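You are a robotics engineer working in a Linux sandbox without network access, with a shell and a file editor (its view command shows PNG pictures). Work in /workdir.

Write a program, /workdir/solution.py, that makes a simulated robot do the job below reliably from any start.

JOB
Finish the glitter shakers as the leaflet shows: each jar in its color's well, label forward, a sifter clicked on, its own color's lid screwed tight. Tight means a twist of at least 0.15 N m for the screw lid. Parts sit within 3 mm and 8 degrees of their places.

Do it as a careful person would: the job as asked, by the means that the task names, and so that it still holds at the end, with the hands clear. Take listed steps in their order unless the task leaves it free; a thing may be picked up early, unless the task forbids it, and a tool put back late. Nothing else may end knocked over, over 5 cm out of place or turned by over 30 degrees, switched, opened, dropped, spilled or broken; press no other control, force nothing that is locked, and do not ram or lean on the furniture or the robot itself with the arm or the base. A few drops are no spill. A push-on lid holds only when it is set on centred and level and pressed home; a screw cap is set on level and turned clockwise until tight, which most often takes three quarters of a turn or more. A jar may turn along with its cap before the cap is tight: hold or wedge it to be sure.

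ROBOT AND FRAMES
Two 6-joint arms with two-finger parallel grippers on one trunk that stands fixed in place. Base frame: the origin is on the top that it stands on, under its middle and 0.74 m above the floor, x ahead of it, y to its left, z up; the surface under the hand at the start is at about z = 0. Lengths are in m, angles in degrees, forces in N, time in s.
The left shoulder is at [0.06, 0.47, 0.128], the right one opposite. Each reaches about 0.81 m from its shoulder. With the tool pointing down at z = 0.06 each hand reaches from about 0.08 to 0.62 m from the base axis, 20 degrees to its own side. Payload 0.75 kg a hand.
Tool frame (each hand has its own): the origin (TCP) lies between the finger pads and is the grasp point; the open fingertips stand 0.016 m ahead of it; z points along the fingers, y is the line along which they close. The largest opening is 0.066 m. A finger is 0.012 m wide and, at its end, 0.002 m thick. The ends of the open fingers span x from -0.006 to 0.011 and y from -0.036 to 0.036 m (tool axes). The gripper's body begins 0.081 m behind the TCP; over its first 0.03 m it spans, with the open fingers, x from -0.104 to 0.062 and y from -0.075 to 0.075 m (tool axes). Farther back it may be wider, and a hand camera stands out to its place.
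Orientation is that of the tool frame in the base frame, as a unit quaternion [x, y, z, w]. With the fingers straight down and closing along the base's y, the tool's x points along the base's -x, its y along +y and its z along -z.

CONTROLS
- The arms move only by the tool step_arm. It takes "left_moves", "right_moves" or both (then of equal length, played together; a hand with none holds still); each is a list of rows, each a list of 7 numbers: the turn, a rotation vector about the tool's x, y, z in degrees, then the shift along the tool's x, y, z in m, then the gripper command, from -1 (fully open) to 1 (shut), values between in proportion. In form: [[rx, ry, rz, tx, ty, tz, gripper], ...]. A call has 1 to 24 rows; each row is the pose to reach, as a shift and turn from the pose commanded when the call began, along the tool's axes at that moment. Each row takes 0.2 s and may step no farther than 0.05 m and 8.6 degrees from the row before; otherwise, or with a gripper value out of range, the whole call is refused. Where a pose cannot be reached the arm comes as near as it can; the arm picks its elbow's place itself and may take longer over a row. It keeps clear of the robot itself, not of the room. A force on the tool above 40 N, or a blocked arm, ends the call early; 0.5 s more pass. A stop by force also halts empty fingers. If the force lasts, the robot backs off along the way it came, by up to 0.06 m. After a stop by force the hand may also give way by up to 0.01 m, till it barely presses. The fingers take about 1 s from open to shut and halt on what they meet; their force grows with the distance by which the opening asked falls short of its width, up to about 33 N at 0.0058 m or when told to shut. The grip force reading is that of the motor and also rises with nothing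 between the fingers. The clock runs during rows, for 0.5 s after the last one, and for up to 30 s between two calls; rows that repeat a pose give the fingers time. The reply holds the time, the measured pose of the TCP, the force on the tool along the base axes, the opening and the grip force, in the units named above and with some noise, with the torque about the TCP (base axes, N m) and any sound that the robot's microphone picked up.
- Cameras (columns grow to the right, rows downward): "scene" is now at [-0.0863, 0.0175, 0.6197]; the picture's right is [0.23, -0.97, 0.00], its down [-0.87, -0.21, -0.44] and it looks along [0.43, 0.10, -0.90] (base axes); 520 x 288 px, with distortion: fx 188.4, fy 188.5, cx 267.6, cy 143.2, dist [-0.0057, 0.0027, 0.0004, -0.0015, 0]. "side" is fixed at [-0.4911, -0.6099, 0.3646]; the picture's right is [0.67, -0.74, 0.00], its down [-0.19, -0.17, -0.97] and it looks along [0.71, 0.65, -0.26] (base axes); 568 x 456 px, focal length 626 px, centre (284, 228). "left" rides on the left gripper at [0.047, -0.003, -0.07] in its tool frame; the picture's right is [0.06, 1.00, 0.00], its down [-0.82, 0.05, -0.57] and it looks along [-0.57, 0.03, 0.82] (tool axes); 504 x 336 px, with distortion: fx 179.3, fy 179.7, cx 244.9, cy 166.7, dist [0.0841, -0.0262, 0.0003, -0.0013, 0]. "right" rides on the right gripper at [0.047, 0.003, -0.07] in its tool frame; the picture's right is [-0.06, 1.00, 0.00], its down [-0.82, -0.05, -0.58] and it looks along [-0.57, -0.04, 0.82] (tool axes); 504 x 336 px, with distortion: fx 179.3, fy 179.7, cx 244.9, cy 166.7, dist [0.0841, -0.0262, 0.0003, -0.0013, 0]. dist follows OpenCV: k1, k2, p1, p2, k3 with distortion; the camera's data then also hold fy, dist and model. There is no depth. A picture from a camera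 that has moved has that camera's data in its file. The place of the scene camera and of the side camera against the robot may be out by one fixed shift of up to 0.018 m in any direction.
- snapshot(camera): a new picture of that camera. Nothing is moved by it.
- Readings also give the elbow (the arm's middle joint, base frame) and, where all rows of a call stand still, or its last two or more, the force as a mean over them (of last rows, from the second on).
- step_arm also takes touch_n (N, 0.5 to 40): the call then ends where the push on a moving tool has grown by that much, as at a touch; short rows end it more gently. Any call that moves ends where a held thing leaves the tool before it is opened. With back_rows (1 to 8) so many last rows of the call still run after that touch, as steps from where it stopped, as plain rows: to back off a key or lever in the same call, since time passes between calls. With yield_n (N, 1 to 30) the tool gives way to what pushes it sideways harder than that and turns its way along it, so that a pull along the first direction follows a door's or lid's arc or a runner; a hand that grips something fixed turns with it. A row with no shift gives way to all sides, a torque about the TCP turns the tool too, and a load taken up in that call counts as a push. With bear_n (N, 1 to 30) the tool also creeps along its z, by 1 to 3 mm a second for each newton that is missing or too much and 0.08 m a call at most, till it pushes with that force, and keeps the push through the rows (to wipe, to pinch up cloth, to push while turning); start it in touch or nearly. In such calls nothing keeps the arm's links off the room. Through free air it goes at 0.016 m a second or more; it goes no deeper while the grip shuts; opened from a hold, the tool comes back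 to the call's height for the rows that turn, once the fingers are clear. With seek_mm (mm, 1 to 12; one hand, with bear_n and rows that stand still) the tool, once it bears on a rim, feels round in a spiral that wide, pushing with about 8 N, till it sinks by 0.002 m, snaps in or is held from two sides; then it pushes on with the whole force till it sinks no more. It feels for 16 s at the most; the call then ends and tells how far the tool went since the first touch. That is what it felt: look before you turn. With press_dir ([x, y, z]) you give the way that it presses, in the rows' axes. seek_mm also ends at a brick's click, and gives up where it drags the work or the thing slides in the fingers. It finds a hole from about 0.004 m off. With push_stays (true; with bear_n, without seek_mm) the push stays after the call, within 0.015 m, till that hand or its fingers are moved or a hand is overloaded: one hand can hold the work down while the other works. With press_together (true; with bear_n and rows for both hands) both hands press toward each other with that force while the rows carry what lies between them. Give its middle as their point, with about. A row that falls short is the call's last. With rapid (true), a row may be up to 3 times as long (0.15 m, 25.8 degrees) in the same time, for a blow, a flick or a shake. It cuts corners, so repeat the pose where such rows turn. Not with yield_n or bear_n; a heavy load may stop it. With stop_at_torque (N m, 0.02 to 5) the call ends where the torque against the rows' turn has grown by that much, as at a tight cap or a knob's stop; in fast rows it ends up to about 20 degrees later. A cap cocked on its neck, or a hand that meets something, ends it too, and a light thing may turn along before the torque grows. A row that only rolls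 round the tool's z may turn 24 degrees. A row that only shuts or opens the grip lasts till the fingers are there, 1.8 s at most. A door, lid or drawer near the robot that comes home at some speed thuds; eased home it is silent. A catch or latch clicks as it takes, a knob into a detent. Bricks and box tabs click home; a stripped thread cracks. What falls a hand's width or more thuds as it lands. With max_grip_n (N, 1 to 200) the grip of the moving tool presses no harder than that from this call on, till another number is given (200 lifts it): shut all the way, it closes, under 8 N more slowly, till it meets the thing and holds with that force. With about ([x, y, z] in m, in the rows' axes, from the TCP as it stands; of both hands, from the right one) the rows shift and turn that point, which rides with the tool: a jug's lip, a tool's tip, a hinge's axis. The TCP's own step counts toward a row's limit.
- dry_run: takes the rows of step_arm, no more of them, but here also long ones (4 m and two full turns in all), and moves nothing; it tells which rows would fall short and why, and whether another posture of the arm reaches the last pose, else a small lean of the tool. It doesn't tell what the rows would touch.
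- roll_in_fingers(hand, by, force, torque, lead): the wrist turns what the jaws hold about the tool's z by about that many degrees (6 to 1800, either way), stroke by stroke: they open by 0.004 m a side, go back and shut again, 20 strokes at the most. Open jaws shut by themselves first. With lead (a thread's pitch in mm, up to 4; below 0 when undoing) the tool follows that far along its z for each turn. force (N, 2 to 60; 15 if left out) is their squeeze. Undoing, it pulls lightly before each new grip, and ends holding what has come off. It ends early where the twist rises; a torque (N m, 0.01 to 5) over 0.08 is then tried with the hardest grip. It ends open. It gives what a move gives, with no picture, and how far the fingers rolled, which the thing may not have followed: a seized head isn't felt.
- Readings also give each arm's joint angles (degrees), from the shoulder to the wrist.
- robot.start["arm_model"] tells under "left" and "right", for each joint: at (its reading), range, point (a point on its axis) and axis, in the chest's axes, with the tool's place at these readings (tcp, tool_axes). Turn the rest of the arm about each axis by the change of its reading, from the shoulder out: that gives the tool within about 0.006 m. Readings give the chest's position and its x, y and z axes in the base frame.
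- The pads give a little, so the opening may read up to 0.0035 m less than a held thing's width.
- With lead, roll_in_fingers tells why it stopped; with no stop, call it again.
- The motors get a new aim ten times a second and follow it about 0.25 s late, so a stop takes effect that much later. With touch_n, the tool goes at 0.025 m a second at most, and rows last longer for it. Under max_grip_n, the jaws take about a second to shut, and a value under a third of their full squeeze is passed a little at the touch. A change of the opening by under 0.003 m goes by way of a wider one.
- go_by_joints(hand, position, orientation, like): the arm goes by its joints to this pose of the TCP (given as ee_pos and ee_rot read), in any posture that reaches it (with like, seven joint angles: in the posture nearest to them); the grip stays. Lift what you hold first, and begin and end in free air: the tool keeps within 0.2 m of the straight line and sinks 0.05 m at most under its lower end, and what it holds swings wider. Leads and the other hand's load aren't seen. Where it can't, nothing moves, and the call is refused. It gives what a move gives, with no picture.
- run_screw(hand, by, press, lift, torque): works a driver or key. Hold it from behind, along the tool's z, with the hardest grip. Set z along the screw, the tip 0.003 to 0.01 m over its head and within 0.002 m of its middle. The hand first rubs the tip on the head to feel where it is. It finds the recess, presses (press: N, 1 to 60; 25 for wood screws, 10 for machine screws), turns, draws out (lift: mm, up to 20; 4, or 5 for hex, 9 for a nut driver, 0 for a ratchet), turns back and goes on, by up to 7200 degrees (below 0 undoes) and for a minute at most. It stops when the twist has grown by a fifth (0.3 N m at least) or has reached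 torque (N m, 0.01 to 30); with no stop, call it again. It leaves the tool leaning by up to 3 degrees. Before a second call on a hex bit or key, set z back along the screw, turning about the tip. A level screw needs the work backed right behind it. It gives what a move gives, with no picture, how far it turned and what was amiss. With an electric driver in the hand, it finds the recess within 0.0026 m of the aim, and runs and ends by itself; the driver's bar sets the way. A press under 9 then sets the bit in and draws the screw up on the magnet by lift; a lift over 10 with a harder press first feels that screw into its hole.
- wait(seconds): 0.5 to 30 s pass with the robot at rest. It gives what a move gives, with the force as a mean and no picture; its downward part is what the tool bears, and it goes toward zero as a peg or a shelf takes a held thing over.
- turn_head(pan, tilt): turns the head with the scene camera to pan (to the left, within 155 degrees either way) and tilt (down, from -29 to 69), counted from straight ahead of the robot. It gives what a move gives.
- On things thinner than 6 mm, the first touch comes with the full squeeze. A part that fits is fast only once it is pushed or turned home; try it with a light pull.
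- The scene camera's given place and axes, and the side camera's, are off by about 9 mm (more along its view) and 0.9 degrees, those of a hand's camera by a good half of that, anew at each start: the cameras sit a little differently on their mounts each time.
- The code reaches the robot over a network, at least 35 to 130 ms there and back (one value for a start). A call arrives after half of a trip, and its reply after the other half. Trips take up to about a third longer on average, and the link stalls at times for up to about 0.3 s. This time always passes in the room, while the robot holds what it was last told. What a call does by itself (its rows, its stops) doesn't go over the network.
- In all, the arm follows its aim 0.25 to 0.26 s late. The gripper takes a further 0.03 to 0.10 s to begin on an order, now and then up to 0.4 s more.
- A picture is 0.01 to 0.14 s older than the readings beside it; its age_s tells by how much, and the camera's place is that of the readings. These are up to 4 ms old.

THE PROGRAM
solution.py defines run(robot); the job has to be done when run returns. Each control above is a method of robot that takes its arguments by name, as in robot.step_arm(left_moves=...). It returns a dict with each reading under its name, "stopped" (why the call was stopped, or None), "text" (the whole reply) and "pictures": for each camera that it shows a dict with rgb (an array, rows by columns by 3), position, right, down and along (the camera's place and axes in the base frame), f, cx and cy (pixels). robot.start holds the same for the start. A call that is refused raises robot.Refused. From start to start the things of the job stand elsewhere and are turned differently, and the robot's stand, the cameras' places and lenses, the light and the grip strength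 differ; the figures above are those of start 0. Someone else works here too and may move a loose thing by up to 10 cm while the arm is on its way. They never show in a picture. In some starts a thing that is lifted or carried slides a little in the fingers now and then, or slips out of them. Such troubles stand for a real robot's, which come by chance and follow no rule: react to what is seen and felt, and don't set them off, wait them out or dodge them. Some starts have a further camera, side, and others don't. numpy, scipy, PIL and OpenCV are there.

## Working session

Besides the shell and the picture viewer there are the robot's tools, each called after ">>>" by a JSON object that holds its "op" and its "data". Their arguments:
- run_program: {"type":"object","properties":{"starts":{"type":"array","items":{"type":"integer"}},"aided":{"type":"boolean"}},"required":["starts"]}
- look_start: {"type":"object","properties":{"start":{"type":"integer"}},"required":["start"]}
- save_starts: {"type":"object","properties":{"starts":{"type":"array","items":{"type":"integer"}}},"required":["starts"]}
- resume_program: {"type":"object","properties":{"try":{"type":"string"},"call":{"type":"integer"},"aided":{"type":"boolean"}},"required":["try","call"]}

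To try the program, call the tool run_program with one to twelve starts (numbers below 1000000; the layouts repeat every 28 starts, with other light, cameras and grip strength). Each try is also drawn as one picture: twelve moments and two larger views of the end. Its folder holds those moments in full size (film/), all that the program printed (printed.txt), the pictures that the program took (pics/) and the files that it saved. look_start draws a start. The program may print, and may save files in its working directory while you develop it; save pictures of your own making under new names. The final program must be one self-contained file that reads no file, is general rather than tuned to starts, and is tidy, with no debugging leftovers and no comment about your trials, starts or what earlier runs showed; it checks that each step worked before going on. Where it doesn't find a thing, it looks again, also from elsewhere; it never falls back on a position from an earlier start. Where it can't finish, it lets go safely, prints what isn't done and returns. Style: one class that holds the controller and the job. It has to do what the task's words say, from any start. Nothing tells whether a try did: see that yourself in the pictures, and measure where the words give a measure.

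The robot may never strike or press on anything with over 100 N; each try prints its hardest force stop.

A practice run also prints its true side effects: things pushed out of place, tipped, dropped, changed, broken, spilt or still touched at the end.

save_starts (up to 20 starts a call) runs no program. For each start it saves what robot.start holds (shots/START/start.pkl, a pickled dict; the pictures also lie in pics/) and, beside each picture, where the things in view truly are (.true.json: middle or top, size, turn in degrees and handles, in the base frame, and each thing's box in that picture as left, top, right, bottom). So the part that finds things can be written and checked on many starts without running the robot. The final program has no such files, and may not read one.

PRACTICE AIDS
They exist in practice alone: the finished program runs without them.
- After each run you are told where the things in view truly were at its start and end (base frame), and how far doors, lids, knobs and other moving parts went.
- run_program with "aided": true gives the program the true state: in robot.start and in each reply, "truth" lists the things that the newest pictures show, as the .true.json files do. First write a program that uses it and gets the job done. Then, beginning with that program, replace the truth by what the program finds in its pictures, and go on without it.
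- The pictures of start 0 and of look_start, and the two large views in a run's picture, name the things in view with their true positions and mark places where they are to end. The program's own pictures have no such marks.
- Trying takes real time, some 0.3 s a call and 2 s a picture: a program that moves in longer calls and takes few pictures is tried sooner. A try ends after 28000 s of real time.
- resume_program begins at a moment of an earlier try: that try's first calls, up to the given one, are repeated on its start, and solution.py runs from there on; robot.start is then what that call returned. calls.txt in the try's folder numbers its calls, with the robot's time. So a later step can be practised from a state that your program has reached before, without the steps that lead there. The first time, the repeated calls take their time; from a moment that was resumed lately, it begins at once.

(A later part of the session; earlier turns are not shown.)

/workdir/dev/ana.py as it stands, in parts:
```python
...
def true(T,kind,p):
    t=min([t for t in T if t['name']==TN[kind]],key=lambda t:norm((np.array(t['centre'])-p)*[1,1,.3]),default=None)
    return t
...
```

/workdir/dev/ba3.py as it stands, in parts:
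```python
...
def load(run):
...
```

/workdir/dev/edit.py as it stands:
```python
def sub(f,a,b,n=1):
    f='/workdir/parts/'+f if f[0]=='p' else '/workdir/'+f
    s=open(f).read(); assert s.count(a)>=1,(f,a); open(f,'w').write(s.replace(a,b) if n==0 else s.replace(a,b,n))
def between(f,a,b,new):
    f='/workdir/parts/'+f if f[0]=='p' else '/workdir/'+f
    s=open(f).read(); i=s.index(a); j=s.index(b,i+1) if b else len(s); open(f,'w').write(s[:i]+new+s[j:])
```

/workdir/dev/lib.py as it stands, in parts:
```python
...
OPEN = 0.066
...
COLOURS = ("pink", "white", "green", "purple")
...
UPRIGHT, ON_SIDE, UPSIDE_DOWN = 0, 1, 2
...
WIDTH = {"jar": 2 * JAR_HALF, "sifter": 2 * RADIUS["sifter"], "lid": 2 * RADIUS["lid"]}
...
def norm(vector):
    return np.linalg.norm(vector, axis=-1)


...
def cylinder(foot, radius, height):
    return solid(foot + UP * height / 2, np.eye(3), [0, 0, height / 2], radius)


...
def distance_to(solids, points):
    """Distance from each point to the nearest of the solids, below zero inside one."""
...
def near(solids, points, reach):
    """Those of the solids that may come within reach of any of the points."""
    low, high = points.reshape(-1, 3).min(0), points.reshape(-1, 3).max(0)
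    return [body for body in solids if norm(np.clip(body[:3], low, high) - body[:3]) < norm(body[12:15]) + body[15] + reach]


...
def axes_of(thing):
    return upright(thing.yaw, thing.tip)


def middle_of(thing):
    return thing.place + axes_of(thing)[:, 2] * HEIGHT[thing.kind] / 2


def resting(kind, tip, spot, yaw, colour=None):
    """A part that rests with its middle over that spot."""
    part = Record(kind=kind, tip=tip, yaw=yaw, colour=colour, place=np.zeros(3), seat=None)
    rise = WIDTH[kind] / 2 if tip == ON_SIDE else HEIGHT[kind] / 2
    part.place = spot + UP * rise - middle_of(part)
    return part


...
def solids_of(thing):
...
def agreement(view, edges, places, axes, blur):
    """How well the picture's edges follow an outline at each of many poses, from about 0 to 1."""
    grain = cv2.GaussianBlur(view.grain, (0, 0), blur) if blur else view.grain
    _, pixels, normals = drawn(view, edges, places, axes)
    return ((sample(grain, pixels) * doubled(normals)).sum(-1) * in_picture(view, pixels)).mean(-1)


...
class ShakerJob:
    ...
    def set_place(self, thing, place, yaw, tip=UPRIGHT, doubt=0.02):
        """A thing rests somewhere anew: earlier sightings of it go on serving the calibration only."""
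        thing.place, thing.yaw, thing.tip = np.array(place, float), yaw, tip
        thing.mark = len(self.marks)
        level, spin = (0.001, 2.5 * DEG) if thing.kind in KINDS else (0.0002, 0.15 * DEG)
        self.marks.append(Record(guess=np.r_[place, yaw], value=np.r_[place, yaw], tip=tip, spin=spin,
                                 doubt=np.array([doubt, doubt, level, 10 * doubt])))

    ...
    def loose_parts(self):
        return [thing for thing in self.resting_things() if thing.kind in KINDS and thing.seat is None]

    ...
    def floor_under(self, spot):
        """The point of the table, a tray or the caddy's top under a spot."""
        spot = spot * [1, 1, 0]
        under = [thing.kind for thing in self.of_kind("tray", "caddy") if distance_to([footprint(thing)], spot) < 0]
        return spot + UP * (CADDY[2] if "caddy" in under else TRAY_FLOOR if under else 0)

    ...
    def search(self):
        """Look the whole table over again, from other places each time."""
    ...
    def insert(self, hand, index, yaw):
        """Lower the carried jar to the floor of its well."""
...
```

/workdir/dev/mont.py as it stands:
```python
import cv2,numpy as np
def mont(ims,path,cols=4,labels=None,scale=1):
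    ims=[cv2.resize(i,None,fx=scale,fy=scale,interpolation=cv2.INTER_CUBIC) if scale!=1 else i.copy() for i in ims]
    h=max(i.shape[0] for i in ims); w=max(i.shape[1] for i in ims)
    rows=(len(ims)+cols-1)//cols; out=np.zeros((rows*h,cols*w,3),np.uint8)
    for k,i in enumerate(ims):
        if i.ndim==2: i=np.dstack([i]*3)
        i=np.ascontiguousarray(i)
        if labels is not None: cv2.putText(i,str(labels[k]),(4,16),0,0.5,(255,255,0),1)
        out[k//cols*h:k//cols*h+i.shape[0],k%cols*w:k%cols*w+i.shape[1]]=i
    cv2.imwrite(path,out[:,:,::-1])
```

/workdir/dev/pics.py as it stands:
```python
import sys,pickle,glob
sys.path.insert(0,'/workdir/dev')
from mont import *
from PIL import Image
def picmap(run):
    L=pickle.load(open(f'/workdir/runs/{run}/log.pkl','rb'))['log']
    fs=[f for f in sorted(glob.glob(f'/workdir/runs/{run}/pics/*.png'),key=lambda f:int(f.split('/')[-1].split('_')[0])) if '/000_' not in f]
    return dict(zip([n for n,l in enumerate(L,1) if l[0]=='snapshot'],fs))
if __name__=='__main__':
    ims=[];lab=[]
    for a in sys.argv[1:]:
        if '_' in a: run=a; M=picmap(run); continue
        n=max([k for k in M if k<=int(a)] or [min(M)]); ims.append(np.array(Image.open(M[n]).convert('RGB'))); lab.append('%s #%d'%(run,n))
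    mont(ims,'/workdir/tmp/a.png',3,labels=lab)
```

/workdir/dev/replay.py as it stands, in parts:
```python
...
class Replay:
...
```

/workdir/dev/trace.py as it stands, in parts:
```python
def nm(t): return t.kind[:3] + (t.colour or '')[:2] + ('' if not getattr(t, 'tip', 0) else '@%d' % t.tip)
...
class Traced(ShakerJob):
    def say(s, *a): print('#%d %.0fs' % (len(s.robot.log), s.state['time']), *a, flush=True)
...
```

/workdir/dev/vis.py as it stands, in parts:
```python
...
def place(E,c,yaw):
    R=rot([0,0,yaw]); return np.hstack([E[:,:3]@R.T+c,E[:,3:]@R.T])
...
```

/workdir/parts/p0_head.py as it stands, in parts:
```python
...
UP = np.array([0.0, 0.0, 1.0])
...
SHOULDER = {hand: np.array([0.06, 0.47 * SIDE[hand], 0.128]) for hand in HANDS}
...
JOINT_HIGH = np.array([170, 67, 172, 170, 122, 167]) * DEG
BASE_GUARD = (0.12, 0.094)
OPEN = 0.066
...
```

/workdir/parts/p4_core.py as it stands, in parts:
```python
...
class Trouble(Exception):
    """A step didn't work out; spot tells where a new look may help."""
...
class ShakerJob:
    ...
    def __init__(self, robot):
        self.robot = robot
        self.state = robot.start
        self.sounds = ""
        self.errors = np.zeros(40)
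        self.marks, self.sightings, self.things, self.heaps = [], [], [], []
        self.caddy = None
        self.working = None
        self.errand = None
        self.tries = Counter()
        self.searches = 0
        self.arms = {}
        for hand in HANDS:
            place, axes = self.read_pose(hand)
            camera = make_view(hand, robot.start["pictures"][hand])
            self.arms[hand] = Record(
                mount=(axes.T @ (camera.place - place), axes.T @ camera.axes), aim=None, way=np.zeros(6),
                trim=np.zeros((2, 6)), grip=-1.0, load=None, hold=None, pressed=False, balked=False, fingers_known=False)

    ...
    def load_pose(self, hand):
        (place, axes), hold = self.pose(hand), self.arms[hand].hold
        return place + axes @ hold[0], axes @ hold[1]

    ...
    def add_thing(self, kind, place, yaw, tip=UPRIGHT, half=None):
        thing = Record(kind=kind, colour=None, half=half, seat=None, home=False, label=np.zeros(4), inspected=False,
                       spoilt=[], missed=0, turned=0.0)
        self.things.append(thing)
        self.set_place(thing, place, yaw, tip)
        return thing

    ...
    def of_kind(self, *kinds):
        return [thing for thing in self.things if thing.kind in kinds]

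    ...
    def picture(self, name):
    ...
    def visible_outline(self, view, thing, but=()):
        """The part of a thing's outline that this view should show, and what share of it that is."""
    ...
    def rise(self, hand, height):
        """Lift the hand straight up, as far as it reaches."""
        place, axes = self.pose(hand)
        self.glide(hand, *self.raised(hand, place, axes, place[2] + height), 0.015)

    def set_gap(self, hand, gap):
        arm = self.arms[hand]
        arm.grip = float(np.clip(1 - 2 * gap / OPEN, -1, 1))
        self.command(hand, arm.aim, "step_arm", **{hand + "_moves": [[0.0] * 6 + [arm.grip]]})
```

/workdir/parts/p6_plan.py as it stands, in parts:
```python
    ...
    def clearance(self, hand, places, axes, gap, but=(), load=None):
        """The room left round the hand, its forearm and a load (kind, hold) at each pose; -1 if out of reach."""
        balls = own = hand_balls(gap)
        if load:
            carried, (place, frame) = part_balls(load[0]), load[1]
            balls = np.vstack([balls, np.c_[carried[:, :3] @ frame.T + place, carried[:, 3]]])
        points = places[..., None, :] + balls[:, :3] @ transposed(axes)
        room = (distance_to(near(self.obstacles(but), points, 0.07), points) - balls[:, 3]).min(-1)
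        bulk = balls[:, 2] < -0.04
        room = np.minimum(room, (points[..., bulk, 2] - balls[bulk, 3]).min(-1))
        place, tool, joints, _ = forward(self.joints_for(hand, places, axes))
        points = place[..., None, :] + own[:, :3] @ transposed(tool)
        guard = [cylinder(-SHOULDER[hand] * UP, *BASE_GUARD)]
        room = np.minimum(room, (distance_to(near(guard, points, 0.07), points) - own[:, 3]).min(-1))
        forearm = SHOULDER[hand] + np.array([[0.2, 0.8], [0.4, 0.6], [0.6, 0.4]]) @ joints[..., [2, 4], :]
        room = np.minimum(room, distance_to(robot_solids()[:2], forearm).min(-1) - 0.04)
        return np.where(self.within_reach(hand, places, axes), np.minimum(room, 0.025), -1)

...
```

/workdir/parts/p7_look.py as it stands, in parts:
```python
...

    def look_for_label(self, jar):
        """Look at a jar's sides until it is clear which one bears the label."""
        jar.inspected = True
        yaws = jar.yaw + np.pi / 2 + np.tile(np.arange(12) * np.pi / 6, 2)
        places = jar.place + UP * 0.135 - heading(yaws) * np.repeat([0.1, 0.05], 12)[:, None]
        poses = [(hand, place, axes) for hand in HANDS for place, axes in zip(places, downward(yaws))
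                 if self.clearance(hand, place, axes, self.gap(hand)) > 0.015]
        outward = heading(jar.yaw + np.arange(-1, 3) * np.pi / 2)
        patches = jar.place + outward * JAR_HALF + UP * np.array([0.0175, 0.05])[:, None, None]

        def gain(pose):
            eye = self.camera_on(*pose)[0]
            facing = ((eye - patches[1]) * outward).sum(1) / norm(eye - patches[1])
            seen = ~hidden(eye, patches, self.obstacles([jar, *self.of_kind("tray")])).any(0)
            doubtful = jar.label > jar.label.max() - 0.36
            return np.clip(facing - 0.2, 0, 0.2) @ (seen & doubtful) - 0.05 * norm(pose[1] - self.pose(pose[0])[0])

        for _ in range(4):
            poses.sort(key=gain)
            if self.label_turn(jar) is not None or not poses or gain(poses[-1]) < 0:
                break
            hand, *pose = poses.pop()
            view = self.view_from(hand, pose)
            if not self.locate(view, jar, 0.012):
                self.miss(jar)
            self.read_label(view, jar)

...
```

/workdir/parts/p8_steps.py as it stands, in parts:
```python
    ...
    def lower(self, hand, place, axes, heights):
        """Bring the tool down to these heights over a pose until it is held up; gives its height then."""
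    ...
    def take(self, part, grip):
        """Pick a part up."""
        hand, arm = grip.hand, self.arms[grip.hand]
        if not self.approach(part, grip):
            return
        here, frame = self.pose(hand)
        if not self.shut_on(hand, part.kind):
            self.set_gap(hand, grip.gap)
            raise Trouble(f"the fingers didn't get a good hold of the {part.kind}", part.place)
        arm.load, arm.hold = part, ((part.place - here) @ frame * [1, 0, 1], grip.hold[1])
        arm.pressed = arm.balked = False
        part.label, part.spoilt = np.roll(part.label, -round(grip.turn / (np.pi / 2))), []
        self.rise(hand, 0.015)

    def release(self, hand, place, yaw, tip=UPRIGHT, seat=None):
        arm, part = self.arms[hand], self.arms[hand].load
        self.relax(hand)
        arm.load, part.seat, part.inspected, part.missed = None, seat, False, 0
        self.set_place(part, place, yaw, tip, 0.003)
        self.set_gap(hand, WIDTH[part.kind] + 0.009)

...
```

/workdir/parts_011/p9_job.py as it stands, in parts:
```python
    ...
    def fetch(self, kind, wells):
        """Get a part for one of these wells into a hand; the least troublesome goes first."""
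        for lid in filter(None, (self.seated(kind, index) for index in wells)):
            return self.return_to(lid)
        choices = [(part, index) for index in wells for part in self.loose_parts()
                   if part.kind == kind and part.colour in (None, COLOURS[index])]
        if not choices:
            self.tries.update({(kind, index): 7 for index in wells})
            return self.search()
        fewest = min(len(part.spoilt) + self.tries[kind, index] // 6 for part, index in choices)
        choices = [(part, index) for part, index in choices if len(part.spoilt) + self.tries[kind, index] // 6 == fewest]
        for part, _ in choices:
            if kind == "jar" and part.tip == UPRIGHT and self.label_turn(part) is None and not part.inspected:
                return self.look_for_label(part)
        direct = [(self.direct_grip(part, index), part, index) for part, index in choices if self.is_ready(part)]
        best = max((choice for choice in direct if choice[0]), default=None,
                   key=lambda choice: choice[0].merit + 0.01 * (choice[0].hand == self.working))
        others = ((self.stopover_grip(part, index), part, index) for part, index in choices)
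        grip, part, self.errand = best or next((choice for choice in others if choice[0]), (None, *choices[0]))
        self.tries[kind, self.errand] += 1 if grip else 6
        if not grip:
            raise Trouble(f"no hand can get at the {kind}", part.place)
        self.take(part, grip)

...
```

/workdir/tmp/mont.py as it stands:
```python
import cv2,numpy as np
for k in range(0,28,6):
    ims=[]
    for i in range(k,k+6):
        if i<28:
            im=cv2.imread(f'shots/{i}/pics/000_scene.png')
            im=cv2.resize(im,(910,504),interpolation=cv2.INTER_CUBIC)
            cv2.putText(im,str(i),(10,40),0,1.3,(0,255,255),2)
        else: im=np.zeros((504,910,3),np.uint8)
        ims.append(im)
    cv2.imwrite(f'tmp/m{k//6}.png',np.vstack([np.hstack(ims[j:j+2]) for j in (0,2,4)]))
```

```bash
cd /workdir && export OMP_NUM_THREADS=1 && python3 - <<'E'
exec(open('dev/edit.py').read())
sub('p6_plan.py','''        guard = [cylinder(-SHOULDER[hand] * UP, *BASE_GUARD)]
        room = np.minimum(room, (distance_to(near(guard, points, 0.07), points) - own[:, 3]).min(-1))
''','''        guard = near([cylinder(-SHOULDER[hand] * UP, *BASE_GUARD)], points, 0.08)
        room = np.minimum(room, (distance_to(guard, points) - own[:, 3] - np.minimum(own[:, 3] / 2, 0.009)).min(-1) + self.leeway)
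''')
sub('p0_head.py','BASE_GUARD = (0.12, 0.094)','BASE_GUARD = (0.112, 0.088)')
sub('p4_core.py','''        self.searches = 0
''','''        self.searches = 0
        self.leeway = 0.0
''')
sub('p9_job.py','''        if not grip:
            raise''','''        if not grip:
            self.leeway = 0.005
            raise''')
sub('p8_steps.py','''        arm.load, part.seat, part.inspected, part.missed = None, seat, False, 0
''','''        arm.load, part.seat, part.inspected, part.missed, self.leeway = None, seat, False, 0, 0.0
''')
E
python3 dev/build.py;  (for s in 0 1 2; do SEED=$s python3 dev/plantest.py 7 13 17 ; done > tmp/pt1.txt 2>&1 &) ; for s in 0 1 2; do SEED=$s python3 dev/plantest.py 25 26 27; done > tmp/pt2.txt 2>&1; sleep 15; cat tmp/pt1.txt tmp/pt2.txt
```

```text
7 15 7s 12 lJ lJ lJ lJ(p34)(r2.3) > lJ lS rS rS rS(p34) > lS lL rL rL rL > lL
13 15 12s 12 lJ lJ lJ lJ lS rS(p22) > lS rS > lS rS(p12) > lS lL rL > lL rL(p22) > lL rL > lL
17 16 8s 12 lJ lJ rJ lJ > rJ rS rS rS rS(p32) > lS rL rL rL rL > lL
7 15 6s 12 lJ lJ lJ lJ(p22)(r0.9) > lJ lS rS rS rS(p22) > lS lL rL rL rL > lL
13 15 12s 12 lJ lJ lJ lJ lS rS(p22) > lS rS > lS rS(p22) > lS lL rL > lL rL(p22) > lL rL > lL
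17 16 8s 12 lJ lJ rJ lJ > rJ rS rS rS rS(p32) > lS rL rL rL rL > lL
7 15 6s 12 lJ lJ lJ lJ(p22) > lJ lS rS rS rS(p32) > lS lL rL rL rL > lL
13 15 12s 12 lJ lJ lJ lJ lS rS(p22) > lS rS > lS rS(p22) > lS lL rL > lL rL(p22) > lL rL > lL
17 16 9s 12 lJ lJ rJ lJ > rJ rS rS rS rS(p32) > lS rL rL rL rL > lL
25 16 10s 12 lJ lJ lJ > rJ lJ > rJ rS rS rS(p10) > rS rS(p32) > lS rL rL rL(r2.2) rL > lL
26 16 8s 12 lJ rJ lJ(p18) > rJ lJ > rJ rS rS lS rS(p12) > rS rL rL rL rL > lL
27 15 10s 12 lJ lJ rJ(p22) > lJ lJ > rJ rS rS lS rS > lS rL rL > lL rL > lL rL(p22) > rL
25 16 10s 12 lJ lJ lJ(p10) > rJ lJ > rJ rS rS rS(p10) > rS rS(p32) > lS rL rL rL(r2.2) rL > lL
26 16 8s 12 lJ rJ lJ(p18) > rJ lJ > rJ rS rS lS rS(p22) > rS rL rL rL^(r0.8) rL > lL
27 15 9s 12 lJ lJ rJ(p18) > lJ lJ(p22) > rJ rS rS lS rS > lS rL rL > lL rL > lL rL(p22) > rL
25 16 10s 12 lJ lJ lJ(p10) > rJ lJ > rJ rS rS rS(p10) > rS rS(p42) > lS rL rL rL(r2.2) rL > lL
26 16 9s 12 lJ rJ lJ(p18) > rJ lJ > rJ rS rS lS rS(p12) > rS rL rL rL rL > lL
27 15 11s 12 lJ lJ rJ(p26) > lJ lJ(p22) > rJ rS rS lS rS > lS rL rL > lL rL > lL rL(p22) > rL
```

```bash
cd /workdir; grep -n "TAKE sif.* \[ *22" -A22 runs/011_start104/out.txt | cut -c1-200 | head -70; python3 - <<'E'
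import json,glob
for f in glob.glob('/workdir/shots/20/pics/*scene.true.json'):
    for t in json.load(open(f))['things']:
        if t['name'] in('sifter','lid tray'): print(t)
E
```

```text
{'name': 'sifter', 'centre': [0.468, 0.026, 0.005], 'size': [0.036, 0.036, 0.01], 'yaw': -72.0, 'tilt': 0, 'foot_top_z': [0.0, 0.01]}
{'name': 'sifter', 'centre': [0.465, -0.076, 0.005], 'size': [0.036, 0.036, 0.01], 'yaw': 18.0, 'tilt': 0, 'foot_top_z': [0.0, 0.01], 'box': [308, 92, 319, 102]}
{'name': 'sifter', 'centre': [0.163, 0.049, 0.005], 'size': [0.036, 0.036, 0.01], 'yaw': -68.0, 'tilt': 0, 'foot_top_z': [0.0, 0.01], 'box': [260, 166, 273, 179]}
{'name': 'sifter', 'centre': [0.222, -0.192, 0.01], 'size': [0.036, 0.036, 0.01], 'yaw': 0.0, 'tilt': 1, 'foot_top_z': [0.005, 0.015], 'box': [345, 156, 358, 169]}
{'name': 'lid tray', 'centre': [0.365, -0.235, 0.005], 'size': [0.2, 0.29, 0.01], 'yaw': -90.0, 'tilt': 0, 'foot_top_z': [0.0, 0.01], 'box': [330, 88, 401, 169]}
```

```bash
cd /workdir && ls runs/011_start104 | head -20; grep -n "TAKE\|TROUBLE\|shut\|STAND\|DELIVER" runs/011_start104/out.txt | cut -c1-160 | sed -n 14,70p
```

```text
calls.txt
film
film.png
lineups.pkl
log.pkl
out.txt
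pics
printed.txt
solution.py
state0056.pkl
state0081.pkl
state0105.pkl
state0132.pkl
state0160.pkl
state0190.pkl
state0264.pkl
state0284.pkl
state0309.pkl
state0362.pkl
state0414.pkl
41:#173 235s   shut True 33.7 gf 33
42:#174 236s DELIVER 2
51:#190 250s TAKE sif right for 0 gap 54 h 2.5 pitch 0 [ 219.64 -191.36    4.27]
56:#202 270s   shut True 34.6 gf 33
57:#203 271s DELIVER 0
58:#203 271s STAND sif [195.   0.   0.]
62:#206 274s TROUBLE something is in the way of the sifter
71:#216 291s DELIVER 0
72:#216 291s STAND sif [195.   0.   0.]
76:#219 298s TROUBLE something is in the way of the sifter
81:#229 315s DELIVER 0
82:#229 315s STAND sif [195.   0.   0.]
86:#232 322s TROUBLE something is in the way of the sifter
91:#242 339s DELIVER 0
92:#242 339s STAND sif [195.   0.   0.]
96:#246 346s TROUBLE something is in the way of the sifter
99:#248 349s TROUBLE the sifter slipped out of the fingers
104:#264 383s TAKE sif left for 0 gap 54 h 2.5 pitch 10 [466.79  27.75  -0.22]
107:#276 398s   shut True 34.6 gf 33
108:#277 399s DELIVER 0
109:#277 399s STAND sif [420. 150.   0.]
112:#284 406s TAKE sif left for 3 gap 54 h 2.5 pitch 0 [420. 150.   0.]
115:#297 416s   shut True 34.6 gf 33
116:#298 417s DELIVER 3
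```

```bash
cd /workdir && export OMP_NUM_THREADS=1 && python3 - <<'E'
import sys; sys.path.insert(0,'/workdir/dev')
exec(open('/workdir/dev/lib.py').read())
from replay import *
np.set_printoptions(precision=1,suppress=True,linewidth=200)
R=Replay('011_start104')
for n in list(range(190,210))+list(range(242,252)):
    name,k,r=R.log[n]
    if name=='snapshot': print(n+1,'snap'); continue
    T=[(t['name'][:3],t['centre'],t.get('tilt'),t.get('yaw')) for t in r.get('truth') or [] if t['name']=='lid tray' or t['name']=='sifter' and t['centre'][1]<-.08 or t['name']=='sifter' and t['centre'][2]>.02 and t['centre'][0]<.25]
    print(n+1,name,np.array(r['right_ee_pos'])*1e3,r['right_wrist_force'],r['right_torque'],r['right_finger_gap'],T)
E
python3 dev/pics.py 011_start104 192 205 208 251
```

```text
191 step_arm [ 156.2 -749.7  250.4] [-1.2, -0.3, -0.6] [0.06, 0.01, 0.01] 0.054 [('sif', [0.154, 0.146, 0.094], 0, -61.0), ('sif', [0.222, -0.192, 0.01], 1, 0.0)]
192 step_arm [ 156.3 -749.7  250.2] [0.8, -1.2, -0.4] [0.05, -0.02, 0.05] 0.054 [('sif', [0.154, 0.146, 0.094], 0, -61.0), ('sif', [0.222, -0.192, 0.01], 1, 0.0)]
193 step_arm [ 156.3 -749.7  250.2] [0.7, 0.0, 0.3] [0.05, 0.0, -0.01] 0.054 [('sif', [0.154, 0.146, 0.094], 0, -61.0), ('sif', [0.222, -0.192, 0.01], 1, 0.0)]
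194 step_arm [ 284.8 -240.2   87.6] [0.7, 0.0, 0.8] [-0.05, 0.03, 0.02] 0.054 [('sif', [0.154, 0.146, 0.094], 0, -61.0), ('sif', [0.222, -0.192, 0.01], 1, 0.0), ('lid', [0.365, -0.235, 0.005], 0, -90.0)]
195 step_arm [ 218.6 -188.7   56.8] [-0.3, 0.4, 0.4] [-0.09, 0.06, -0.02] 0.054 [('sif', [0.154, 0.146, 0.094], 0, -61.0), ('sif', [0.222, -0.192, 0.01], 1, 0.0), ('lid', [0.365, -0.235, 0.005], 0, -90.0)]
196 snap
197 go_by_joints [ 219.4 -187.    48.8] [0.5, -1.1, 1.8] [-0.09, 0.06, -0.03] 0.054 [('sif', [0.154, 0.146, 0.094], 0, -61.0), ('sif', [0.222, -0.192, 0.01], 1, 0.0), ('lid', [0.365, -0.235, 0.005], 0, -90.0)]
198 go_by_joints [ 220.4 -186.1   32.8] [0.7, 0.1, 1.7] [-0.08, 0.07, -0.04] 0.054 [('sif', [0.154, 0.146, 0.094], 0, -61.0), ('sif', [0.222, -0.192, 0.01], 1, 0.0), ('lid', [0.365, -0.235, 0.005], 0, -90.0)]
199 go_by_joints [ 220.2 -186.5   21.6] [0.0, -0.3, 0.1] [-0.08, 0.04, 0.01] 0.054 [('sif', [0.154, 0.146, 0.094], 0, -61.0), ('sif', [0.222, -0.192, 0.01], 1, 0.0), ('lid', [0.365, -0.235, 0.005], 0, -90.0)]
200 go_by_joints [ 219.7 -186.6   21.1] [1.1, 0.5, 1.1] [-0.04, 0.04, 0.04] 0.054 [('sif', [0.154, 0.146, 0.094], 0, -61.0), ('sif', [0.222, -0.192, 0.01], 1, 0.0), ('lid', [0.365, -0.235, 0.005], 0, -90.0)]
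201 go_by_joints [ 219.7 -186.5   21. ] [0.1, 0.5, -0.8] [-0.03, 0.03, -0.01] 0.054 [('sif', [0.154, 0.146, 0.094], 0, -61.0), ('sif', [0.222, -0.192, 0.01], 1, 0.0), ('lid', [0.365, -0.235, 0.005], 0, -90.0)]
202 step_arm [ 219.7 -186.4   21.1] [-0.1, 0.6, 0.2] [0.04, -0.01, 0.0] 0.0346 [('sif', [0.154, 0.146, 0.094], 0, -61.0), ('sif', [0.221, -0.192, 0.01], 1, 0.0), ('lid', [0.365, -0.235, 0.005], 0, -90.0)]
203 step_arm [ 219.5 -187.6   35. ] [0.0, 0.0, -2.6] [0.1, 0.09, 0.0] 0.0346 [('sif', [0.154, 0.146, 0.094], 0, -61.0), ('sif', [0.221, -0.193, 0.024], 3, 1.0), ('lid', [0.364, -0.235, 0.013], 3, -90.0)]
204 step_arm [196.7   7.6  43.5] [-0.3, 0.9, 1.3] [-0.11, 0.06, -0.03] 0.0344 [('sif', [0.154, 0.146, 0.094], 0, -61.0), ('sif', [0.195, 0.001, 0.032], 1, -35.0), ('lid', [0.288, -0.117, 0.026], 1, -125.0)]
205 snap
206 go_by_joints [196.    8.2  34.2] [-2.4, 0.0, 10.2] [-0.41, -0.62, -0.21] 0.0347 [('sif', [0.154, 0.146, 0.094], 0, -61.0), ('sif', [0.195, 0.002, 0.022], 4, -35.0), ('lid', [0.288, -0.115, 0.033], 6, -125.0)]
207 wait [196.    8.6  33. ] [-2.3, 0.4, 9.8] [-0.35, -0.58, -0.17] 0.0346 [('sif', [0.154, 0.146, 0.094], 0, -61.0), ('sif', [0.195, 0.002, 0.021], 5, -35.0), ('lid', [0.288, -0.115, 0.034], 7, -125.0)]
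208 step_arm [201.4   5.   90.3] [0.2, 0.2, -3.1] [0.19, 0.04, 0.01] 0.0342 [('sif', [0.154, 0.146, 0.094], 0, -61.0), ('sif', [0.2, -0.001, 0.078], 16, -30.0), ('lid', [0.302, -0.106, 0.046], 16, -122.0)]
209 step_arm [182.9 -48.7 186.2] [1.0, 2.5, -0.3] [-0.09, -0.09, 0.0] 0.0339 [('sif', [0.154, 0.146, 0.094], 0, -61.0), ('sif', [0.185, -0.045, 0.174], 16, 128.0), ('lid', [0.129, 0.09, 0.141], 17, 37.0)]
210 snap
243 step_arm [196.8   6.6  47.9] [-1.6, -2.5, 0.8] [-0.09, 0.06, -0.04] 0.0319 [('sif', [0.154, 0.146, 0.094], 0, -61.0), ('sif', [0.193, -0.009, 0.037], 4, -13.0), ('lid', [0.324, -0.082, 0.026], 6, -103.0)]
244 snap
245 go_by_joints [197.2   8.1  36.3] [-0.6, 1.7, 5.2] [-0.17, -0.15, 0.07] 0.0314 [('sif', [0.154, 0.146, 0.094], 0, -61.0), ('sif', [0.194, -0.008, 0.026], 5, -13.0), ('lid', [0.324, -0.081, 0.032], 5, -103.0)]
246 go_by_joints [197.3   8.7  29. ] [-1.2, -0.8, 14.3] [-0.36, -0.41, -0.15] 0.0309 [('sif', [0.154, 0.146, 0.094], 0, -61.0), ('lid', [0.324, -0.079, 0.041], 12, -103.0)]
247 wait [197.3   8.8  29. ] [-1.0, -0.9, 14.5] [-0.36, -0.45, -0.16] 0.0309 [('sif', [0.154, 0.146, 0.094], 0, -61.0), ('lid', [0.324, -0.079, 0.041], 12, -103.0)]
248 step_arm [200.7   9.   82.1] [-0.1, 0.6, 1.1] [-0.06, 0.02, 0.03] 0.0 [('sif', [0.154, 0.146, 0.094], 0, -61.0), ('sif', [0.187, -0.047, 0.038], 6, -7.0), ('lid', [0.324, -0.106, 0.021], 6, -97.0)]
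249 wait [200.6   8.5  79.7] [-0.5, -1.4, 0.5] [0.0, -0.03, -0.01] 0.0 [('sif', [0.154, 0.146, 0.094], 0, -61.0), ('sif', [0.187, -0.047, 0.038], 6, -7.0), ('lid', [0.324, -0.106, 0.021], 6, -97.0)]
250 go_by_joints [200.6   8.5  79.6] [0.5, -0.4, -0.1] [0.06, 0.02, -0.01] 0.0 [('sif', [0.154, 0.146, 0.094], 0, -61.0), ('sif', [0.187, -0.047, 0.038], 6, -7.0), ('lid', [0.324, -0.106, 0.021], 6, -97.0)]
251 step_arm [200.7   8.6  79.8] [-0.1, -1.3, -0.7] [0.02, 0.02, -0.02] 0.0522 [('sif', [0.154, 0.146, 0.094], 0, -61.0), ('sif', [0.187, -0.047, 0.038], 6, -7.0), ('lid', [0.324, -0.106, 0.021], 6, -97.0)]
252 step_arm [200.2   8.4 127.6] [-0.2, -0.6, -1.6] [0.06, -0.04, 0.03] 0.0522 [('sif', [0.154, 0.146, 0.094], 0, -61.0), ('sif', [0.187, -0.047, 0.038], 6, -7.0), ('lid', [0.324, -0.106, 0.021], 6, -97.0)]
```

```bash
cd /workdir; grep -l "left the tool" runs/*/log.pkl | wc -l; python3 - <<'E'
import pickle,glob
for f in sorted(glob.glob('/workdir/runs/0*/log.pkl')):
    L=pickle.load(open(f,'rb'))['log']
    for n,(name,k,r) in enumerate(L):
        if not isinstance(r,str) and 'left the tool' in (r.get('text') or ''):
            print(f.split('/')[3],n+1,name,r.get('time'),[l for l in r['text'].split('\n') if 'heard' in l],r['left_ee_pos'],r['right_ee_pos'])
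E
grep -h "load" runs/01[0134]_*/out.txt | python3 -c "
import sys,re,numpy as np
v=[[float(x) for x in re.search(r'\[([^\]]*)\]',l)[1].split()] for l in sys.stdin if 'TRUE' not in l and 'UNSEEN' not in l and '[' in l]
v=np.array(v); print(len(v),(np.abs(v[:,2])>3).sum(),np.sort(v[:,2])[-10:],(np.abs(v[:,0])>2.5).sum())"; grep -c UNSEEN runs/014*/out.txt | tr '\n' ' '
```

```text
6
007_start1 94 step_arm 144.3 [] [0.3772, 0.2074, 0.1962] [0.1525, -0.7484, 0.2516]
007_start17 71 step_arm 124.5 [] [0.1601, 0.7541, 0.2442] [0.2764, -0.0302, 0.1378]
010_start57 125 step_arm 194.5 ['heard: thud'] [0.2648, 0.0698, 0.1882] [0.1553, -0.7499, 0.2493]
010_start57 628 step_arm 857.0 ['heard: thud'] [0.1633, 0.7477, 0.2525] [0.063, -0.1725, 0.2986]
011_start104 248 step_arm 349.2 [] [0.1613, 0.7533, 0.2507] [0.2007, 0.009, 0.0821]
011_start86 117 step_arm 182.3 [] [0.1753, 0.0561, 0.1033] [0.1523, -0.7444, 0.2492]
011_start86 378 step_arm 539.4 [] [0.2704, 0.115, 0.0643] [0.1552, -0.7427, 0.247]
011_start98 394 step_arm 522.1 [] [0.152, 0.746, 0.2505] [0.3919, -0.0671, 0.1043]
701 39 [ 5.4   5.43  5.74  5.96  6.09  6.9   7.72  7.75  8.36 22.73] 21
runs/014_start147/out.txt:0 runs/014_start148/out.txt:1 runs/014_start152/out.txt:0 runs/014_start153/out.txt:0 runs/014_start156/out.txt:0 runs/014_start157/out.txt:0 runs/014_start159/out.txt:0 runs/014_start161/out.txt:0 runs/014_start164/out.txt:0 runs/014_start165/out.txt:0 runs/014_start166/out.txt:0 runs/014_start167/out.txt:0 
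```

```bash
cd /workdir && export OMP_NUM_THREADS=1 && python3 - <<'E'
exec(open('dev/edit.py').read())
sub('p7_look.py','    def look_for_label(self, jar):','''    def lifts_tray(self, hand, part):
        """Whether a tray has come up with a part that sat on its rim."""
        for tray in self.of_kind("tray"):
            if distance_to(solids_of(tray), part.place) < WIDTH[part.kind] / 3:
                view = self.picture(hand)
                edges = self.visible_outline(view, tray)[0]
                edges = edges[norm(edges[:, :3] - (part.place - tray.place) @ axes_of(tray)) < 0.12]
                lifts = np.linspace(0, self.load_pose(hand)[0][2] - part.place[2], 12)
                if len(edges) and np.argmax(agreement(view, edges, tray.place + np.outer(lifts, UP), axes_of(tray), 1)) > 5:
                    return True
        return False

    def look_for_label(self, jar):''')
sub('p8_steps.py','''        self.rise(hand, 0.015)

''','''        self.rise(hand, 0.015)
        if self.lifts_tray(hand, part):
            self.lower(hand, here, frame, [0.007, 0])
            self.release(hand, part.place, part.yaw + grip.turn, part.tip)
            part.caught = True
            raise Trouble(f"a {part.kind} is stuck fast on a tray's rim", part.place)

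''')
sub('p4_core.py','spoilt=[], missed=0, turned=0.0)','spoilt=[], missed=0, turned=0.0, caught=False)')
sub('p9_job.py','''                   if part.kind == kind and part.colour in (None, COLOURS[index])]
        if not choices:
            self.tries.update({(kind, index): 7 for index in wells})
            return self.search()
''','''                   if part.kind == kind and part.colour in (None, COLOURS[index]) and not part.caught]
        if not choices:
            self.tries.update({(kind, index): 7 for index in wells})
            return self.search() if len(self.of_kind(kind)) < 4 else None
''')
E
cat > dev/drops.py <<'E'

class Dropper(Traced):
    """Test of the recovery: lets each of some parts fall once on its way."""
    rng = np.random.default_rng(); dropped = Counter(); armed = False
    def deliver(s, hand, index):
        kind = s.arms[hand].load.kind
        s.armed = (kind, index) not in s.dropped and s.tries[kind, index] < 3 and index in s.which[kind]
        s.key = kind, index
        return super().deliver(hand, index)
    def step_through(s, hand, goals):
        arm = s.arms[hand]
        if not (s.armed and arm.load and len(goals) > 3): return super().step_through(hand, goals)
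        s.armed = False; s.dropped[s.key] += 1; k = s.rng.integers(1, len(goals) - 1)
        super().step_through(hand, goals[:k]); s.say('DROP', arm.load.kind, s.load_pose(hand)[0] * 1e3)
        arm.grip = 1 - 2 * (WIDTH[arm.load.kind] + 0.002) / OPEN; load, arm.load = arm.load, None
        try: super().step_through(hand, goals[k:k + 4])
        except Trouble: pass
        arm.load = load; s.set_gap(hand, 0)
    def take_stock(s, views, region):
        super().take_stock(views, region)
        s.say('  truth', [(t['name'][-3:], t['centre'], t['tilt']) for t in s.robot.truth or [] if t['name'] in TN.values() and t.get('tilt', 0) > 6])
MOST_TROUBLES = 24
Traced0, Traced = Traced, Dropper
Dropper.which = {'jar': (1, 3), 'sifter': (0, 1, 2, 3), 'lid': (0, 1, 2, 3)}
E
cat dev/build.py dev/rec.py
```

```text
import sys,glob
src=''.join(open(f).read() for f in sorted(glob.glob('/workdir/parts/p*.py')))
open('/workdir/dev/lib.py','w').write(src)
if len(sys.argv)>1:
    i=src.find('\ndef run(robot)')
    if i>0: src=src[:i]
    src+=open('/workdir/dev/rec.py').read()+''.join(open(f).read() for f in sys.argv[1:])
open('/workdir/solution.py','w').write(src)
compile(src,'solution.py','exec')


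import pickle, traceback, time
np.set_printoptions(precision=2, suppress=True, linewidth=200)
class Rec:
    def __init__(s, robot):
        s.r = robot; s.start = robot.start; s.Refused = robot.Refused; s.log = []; s.truth = robot.start.get('truth')
    def __getattr__(s, name):
        def f(**k):
            try: r = getattr(s.r, name)(**k)
            except s.Refused as e:
                s.log.append((name, k, str(e))); print('REFUSED', len(s.log), name, e); raise
            s.log.append((name, k, {a: b for a, b in r.items() if a != 'pictures'}))
            if r.get('truth'): s.truth = r['truth']
            if r.get('stopped'): print('   #%d stopped:' % len(s.log), r['stopped'])
            return r
        return f
    def save(s, **more):
        st = {a: b for a, b in s.start.items() if a != 'pictures'}
        pickle.dump(dict(start=st, log=s.log, **more), open('log.pkl', 'wb'))
```

```bash
cd /workdir && export OMP_NUM_THREADS=1 && python3 - <<'E'
exec(open('dev/edit.py').read())
sub('dev/drops.py',"MOST_TROUBLES = 24","""        for part in s.loose_parts():
            t = s.true(part.kind, middle_of(part))
            if part.kind != 'jar' and t and t['tilt'] > 150 and norm(t['centre'] - middle_of(part)) < 0.01 and part.tip == UPRIGHT:
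                r = resting(part.kind, UPSIDE_DOWN, s.floor_under(part.place), 0.0); s.set_place(part, r.place, 0.0, UPSIDE_DOWN, 0.003); s.say('  FLIPPED', nm(part), part.place)
MOST_TROUBLES = 20""")
E
python3 dev/build.py dev/trace.py dev/drops.py && python3 -c "import solution" && python3 dev/plantest.py 20
```

```text
20 16 11s 12 lJ lJ lJ lJ(p10) > lJ lS lS(p10) > lS rS > lS rS > lS lL rL > lL rL > lL rL > lL
```

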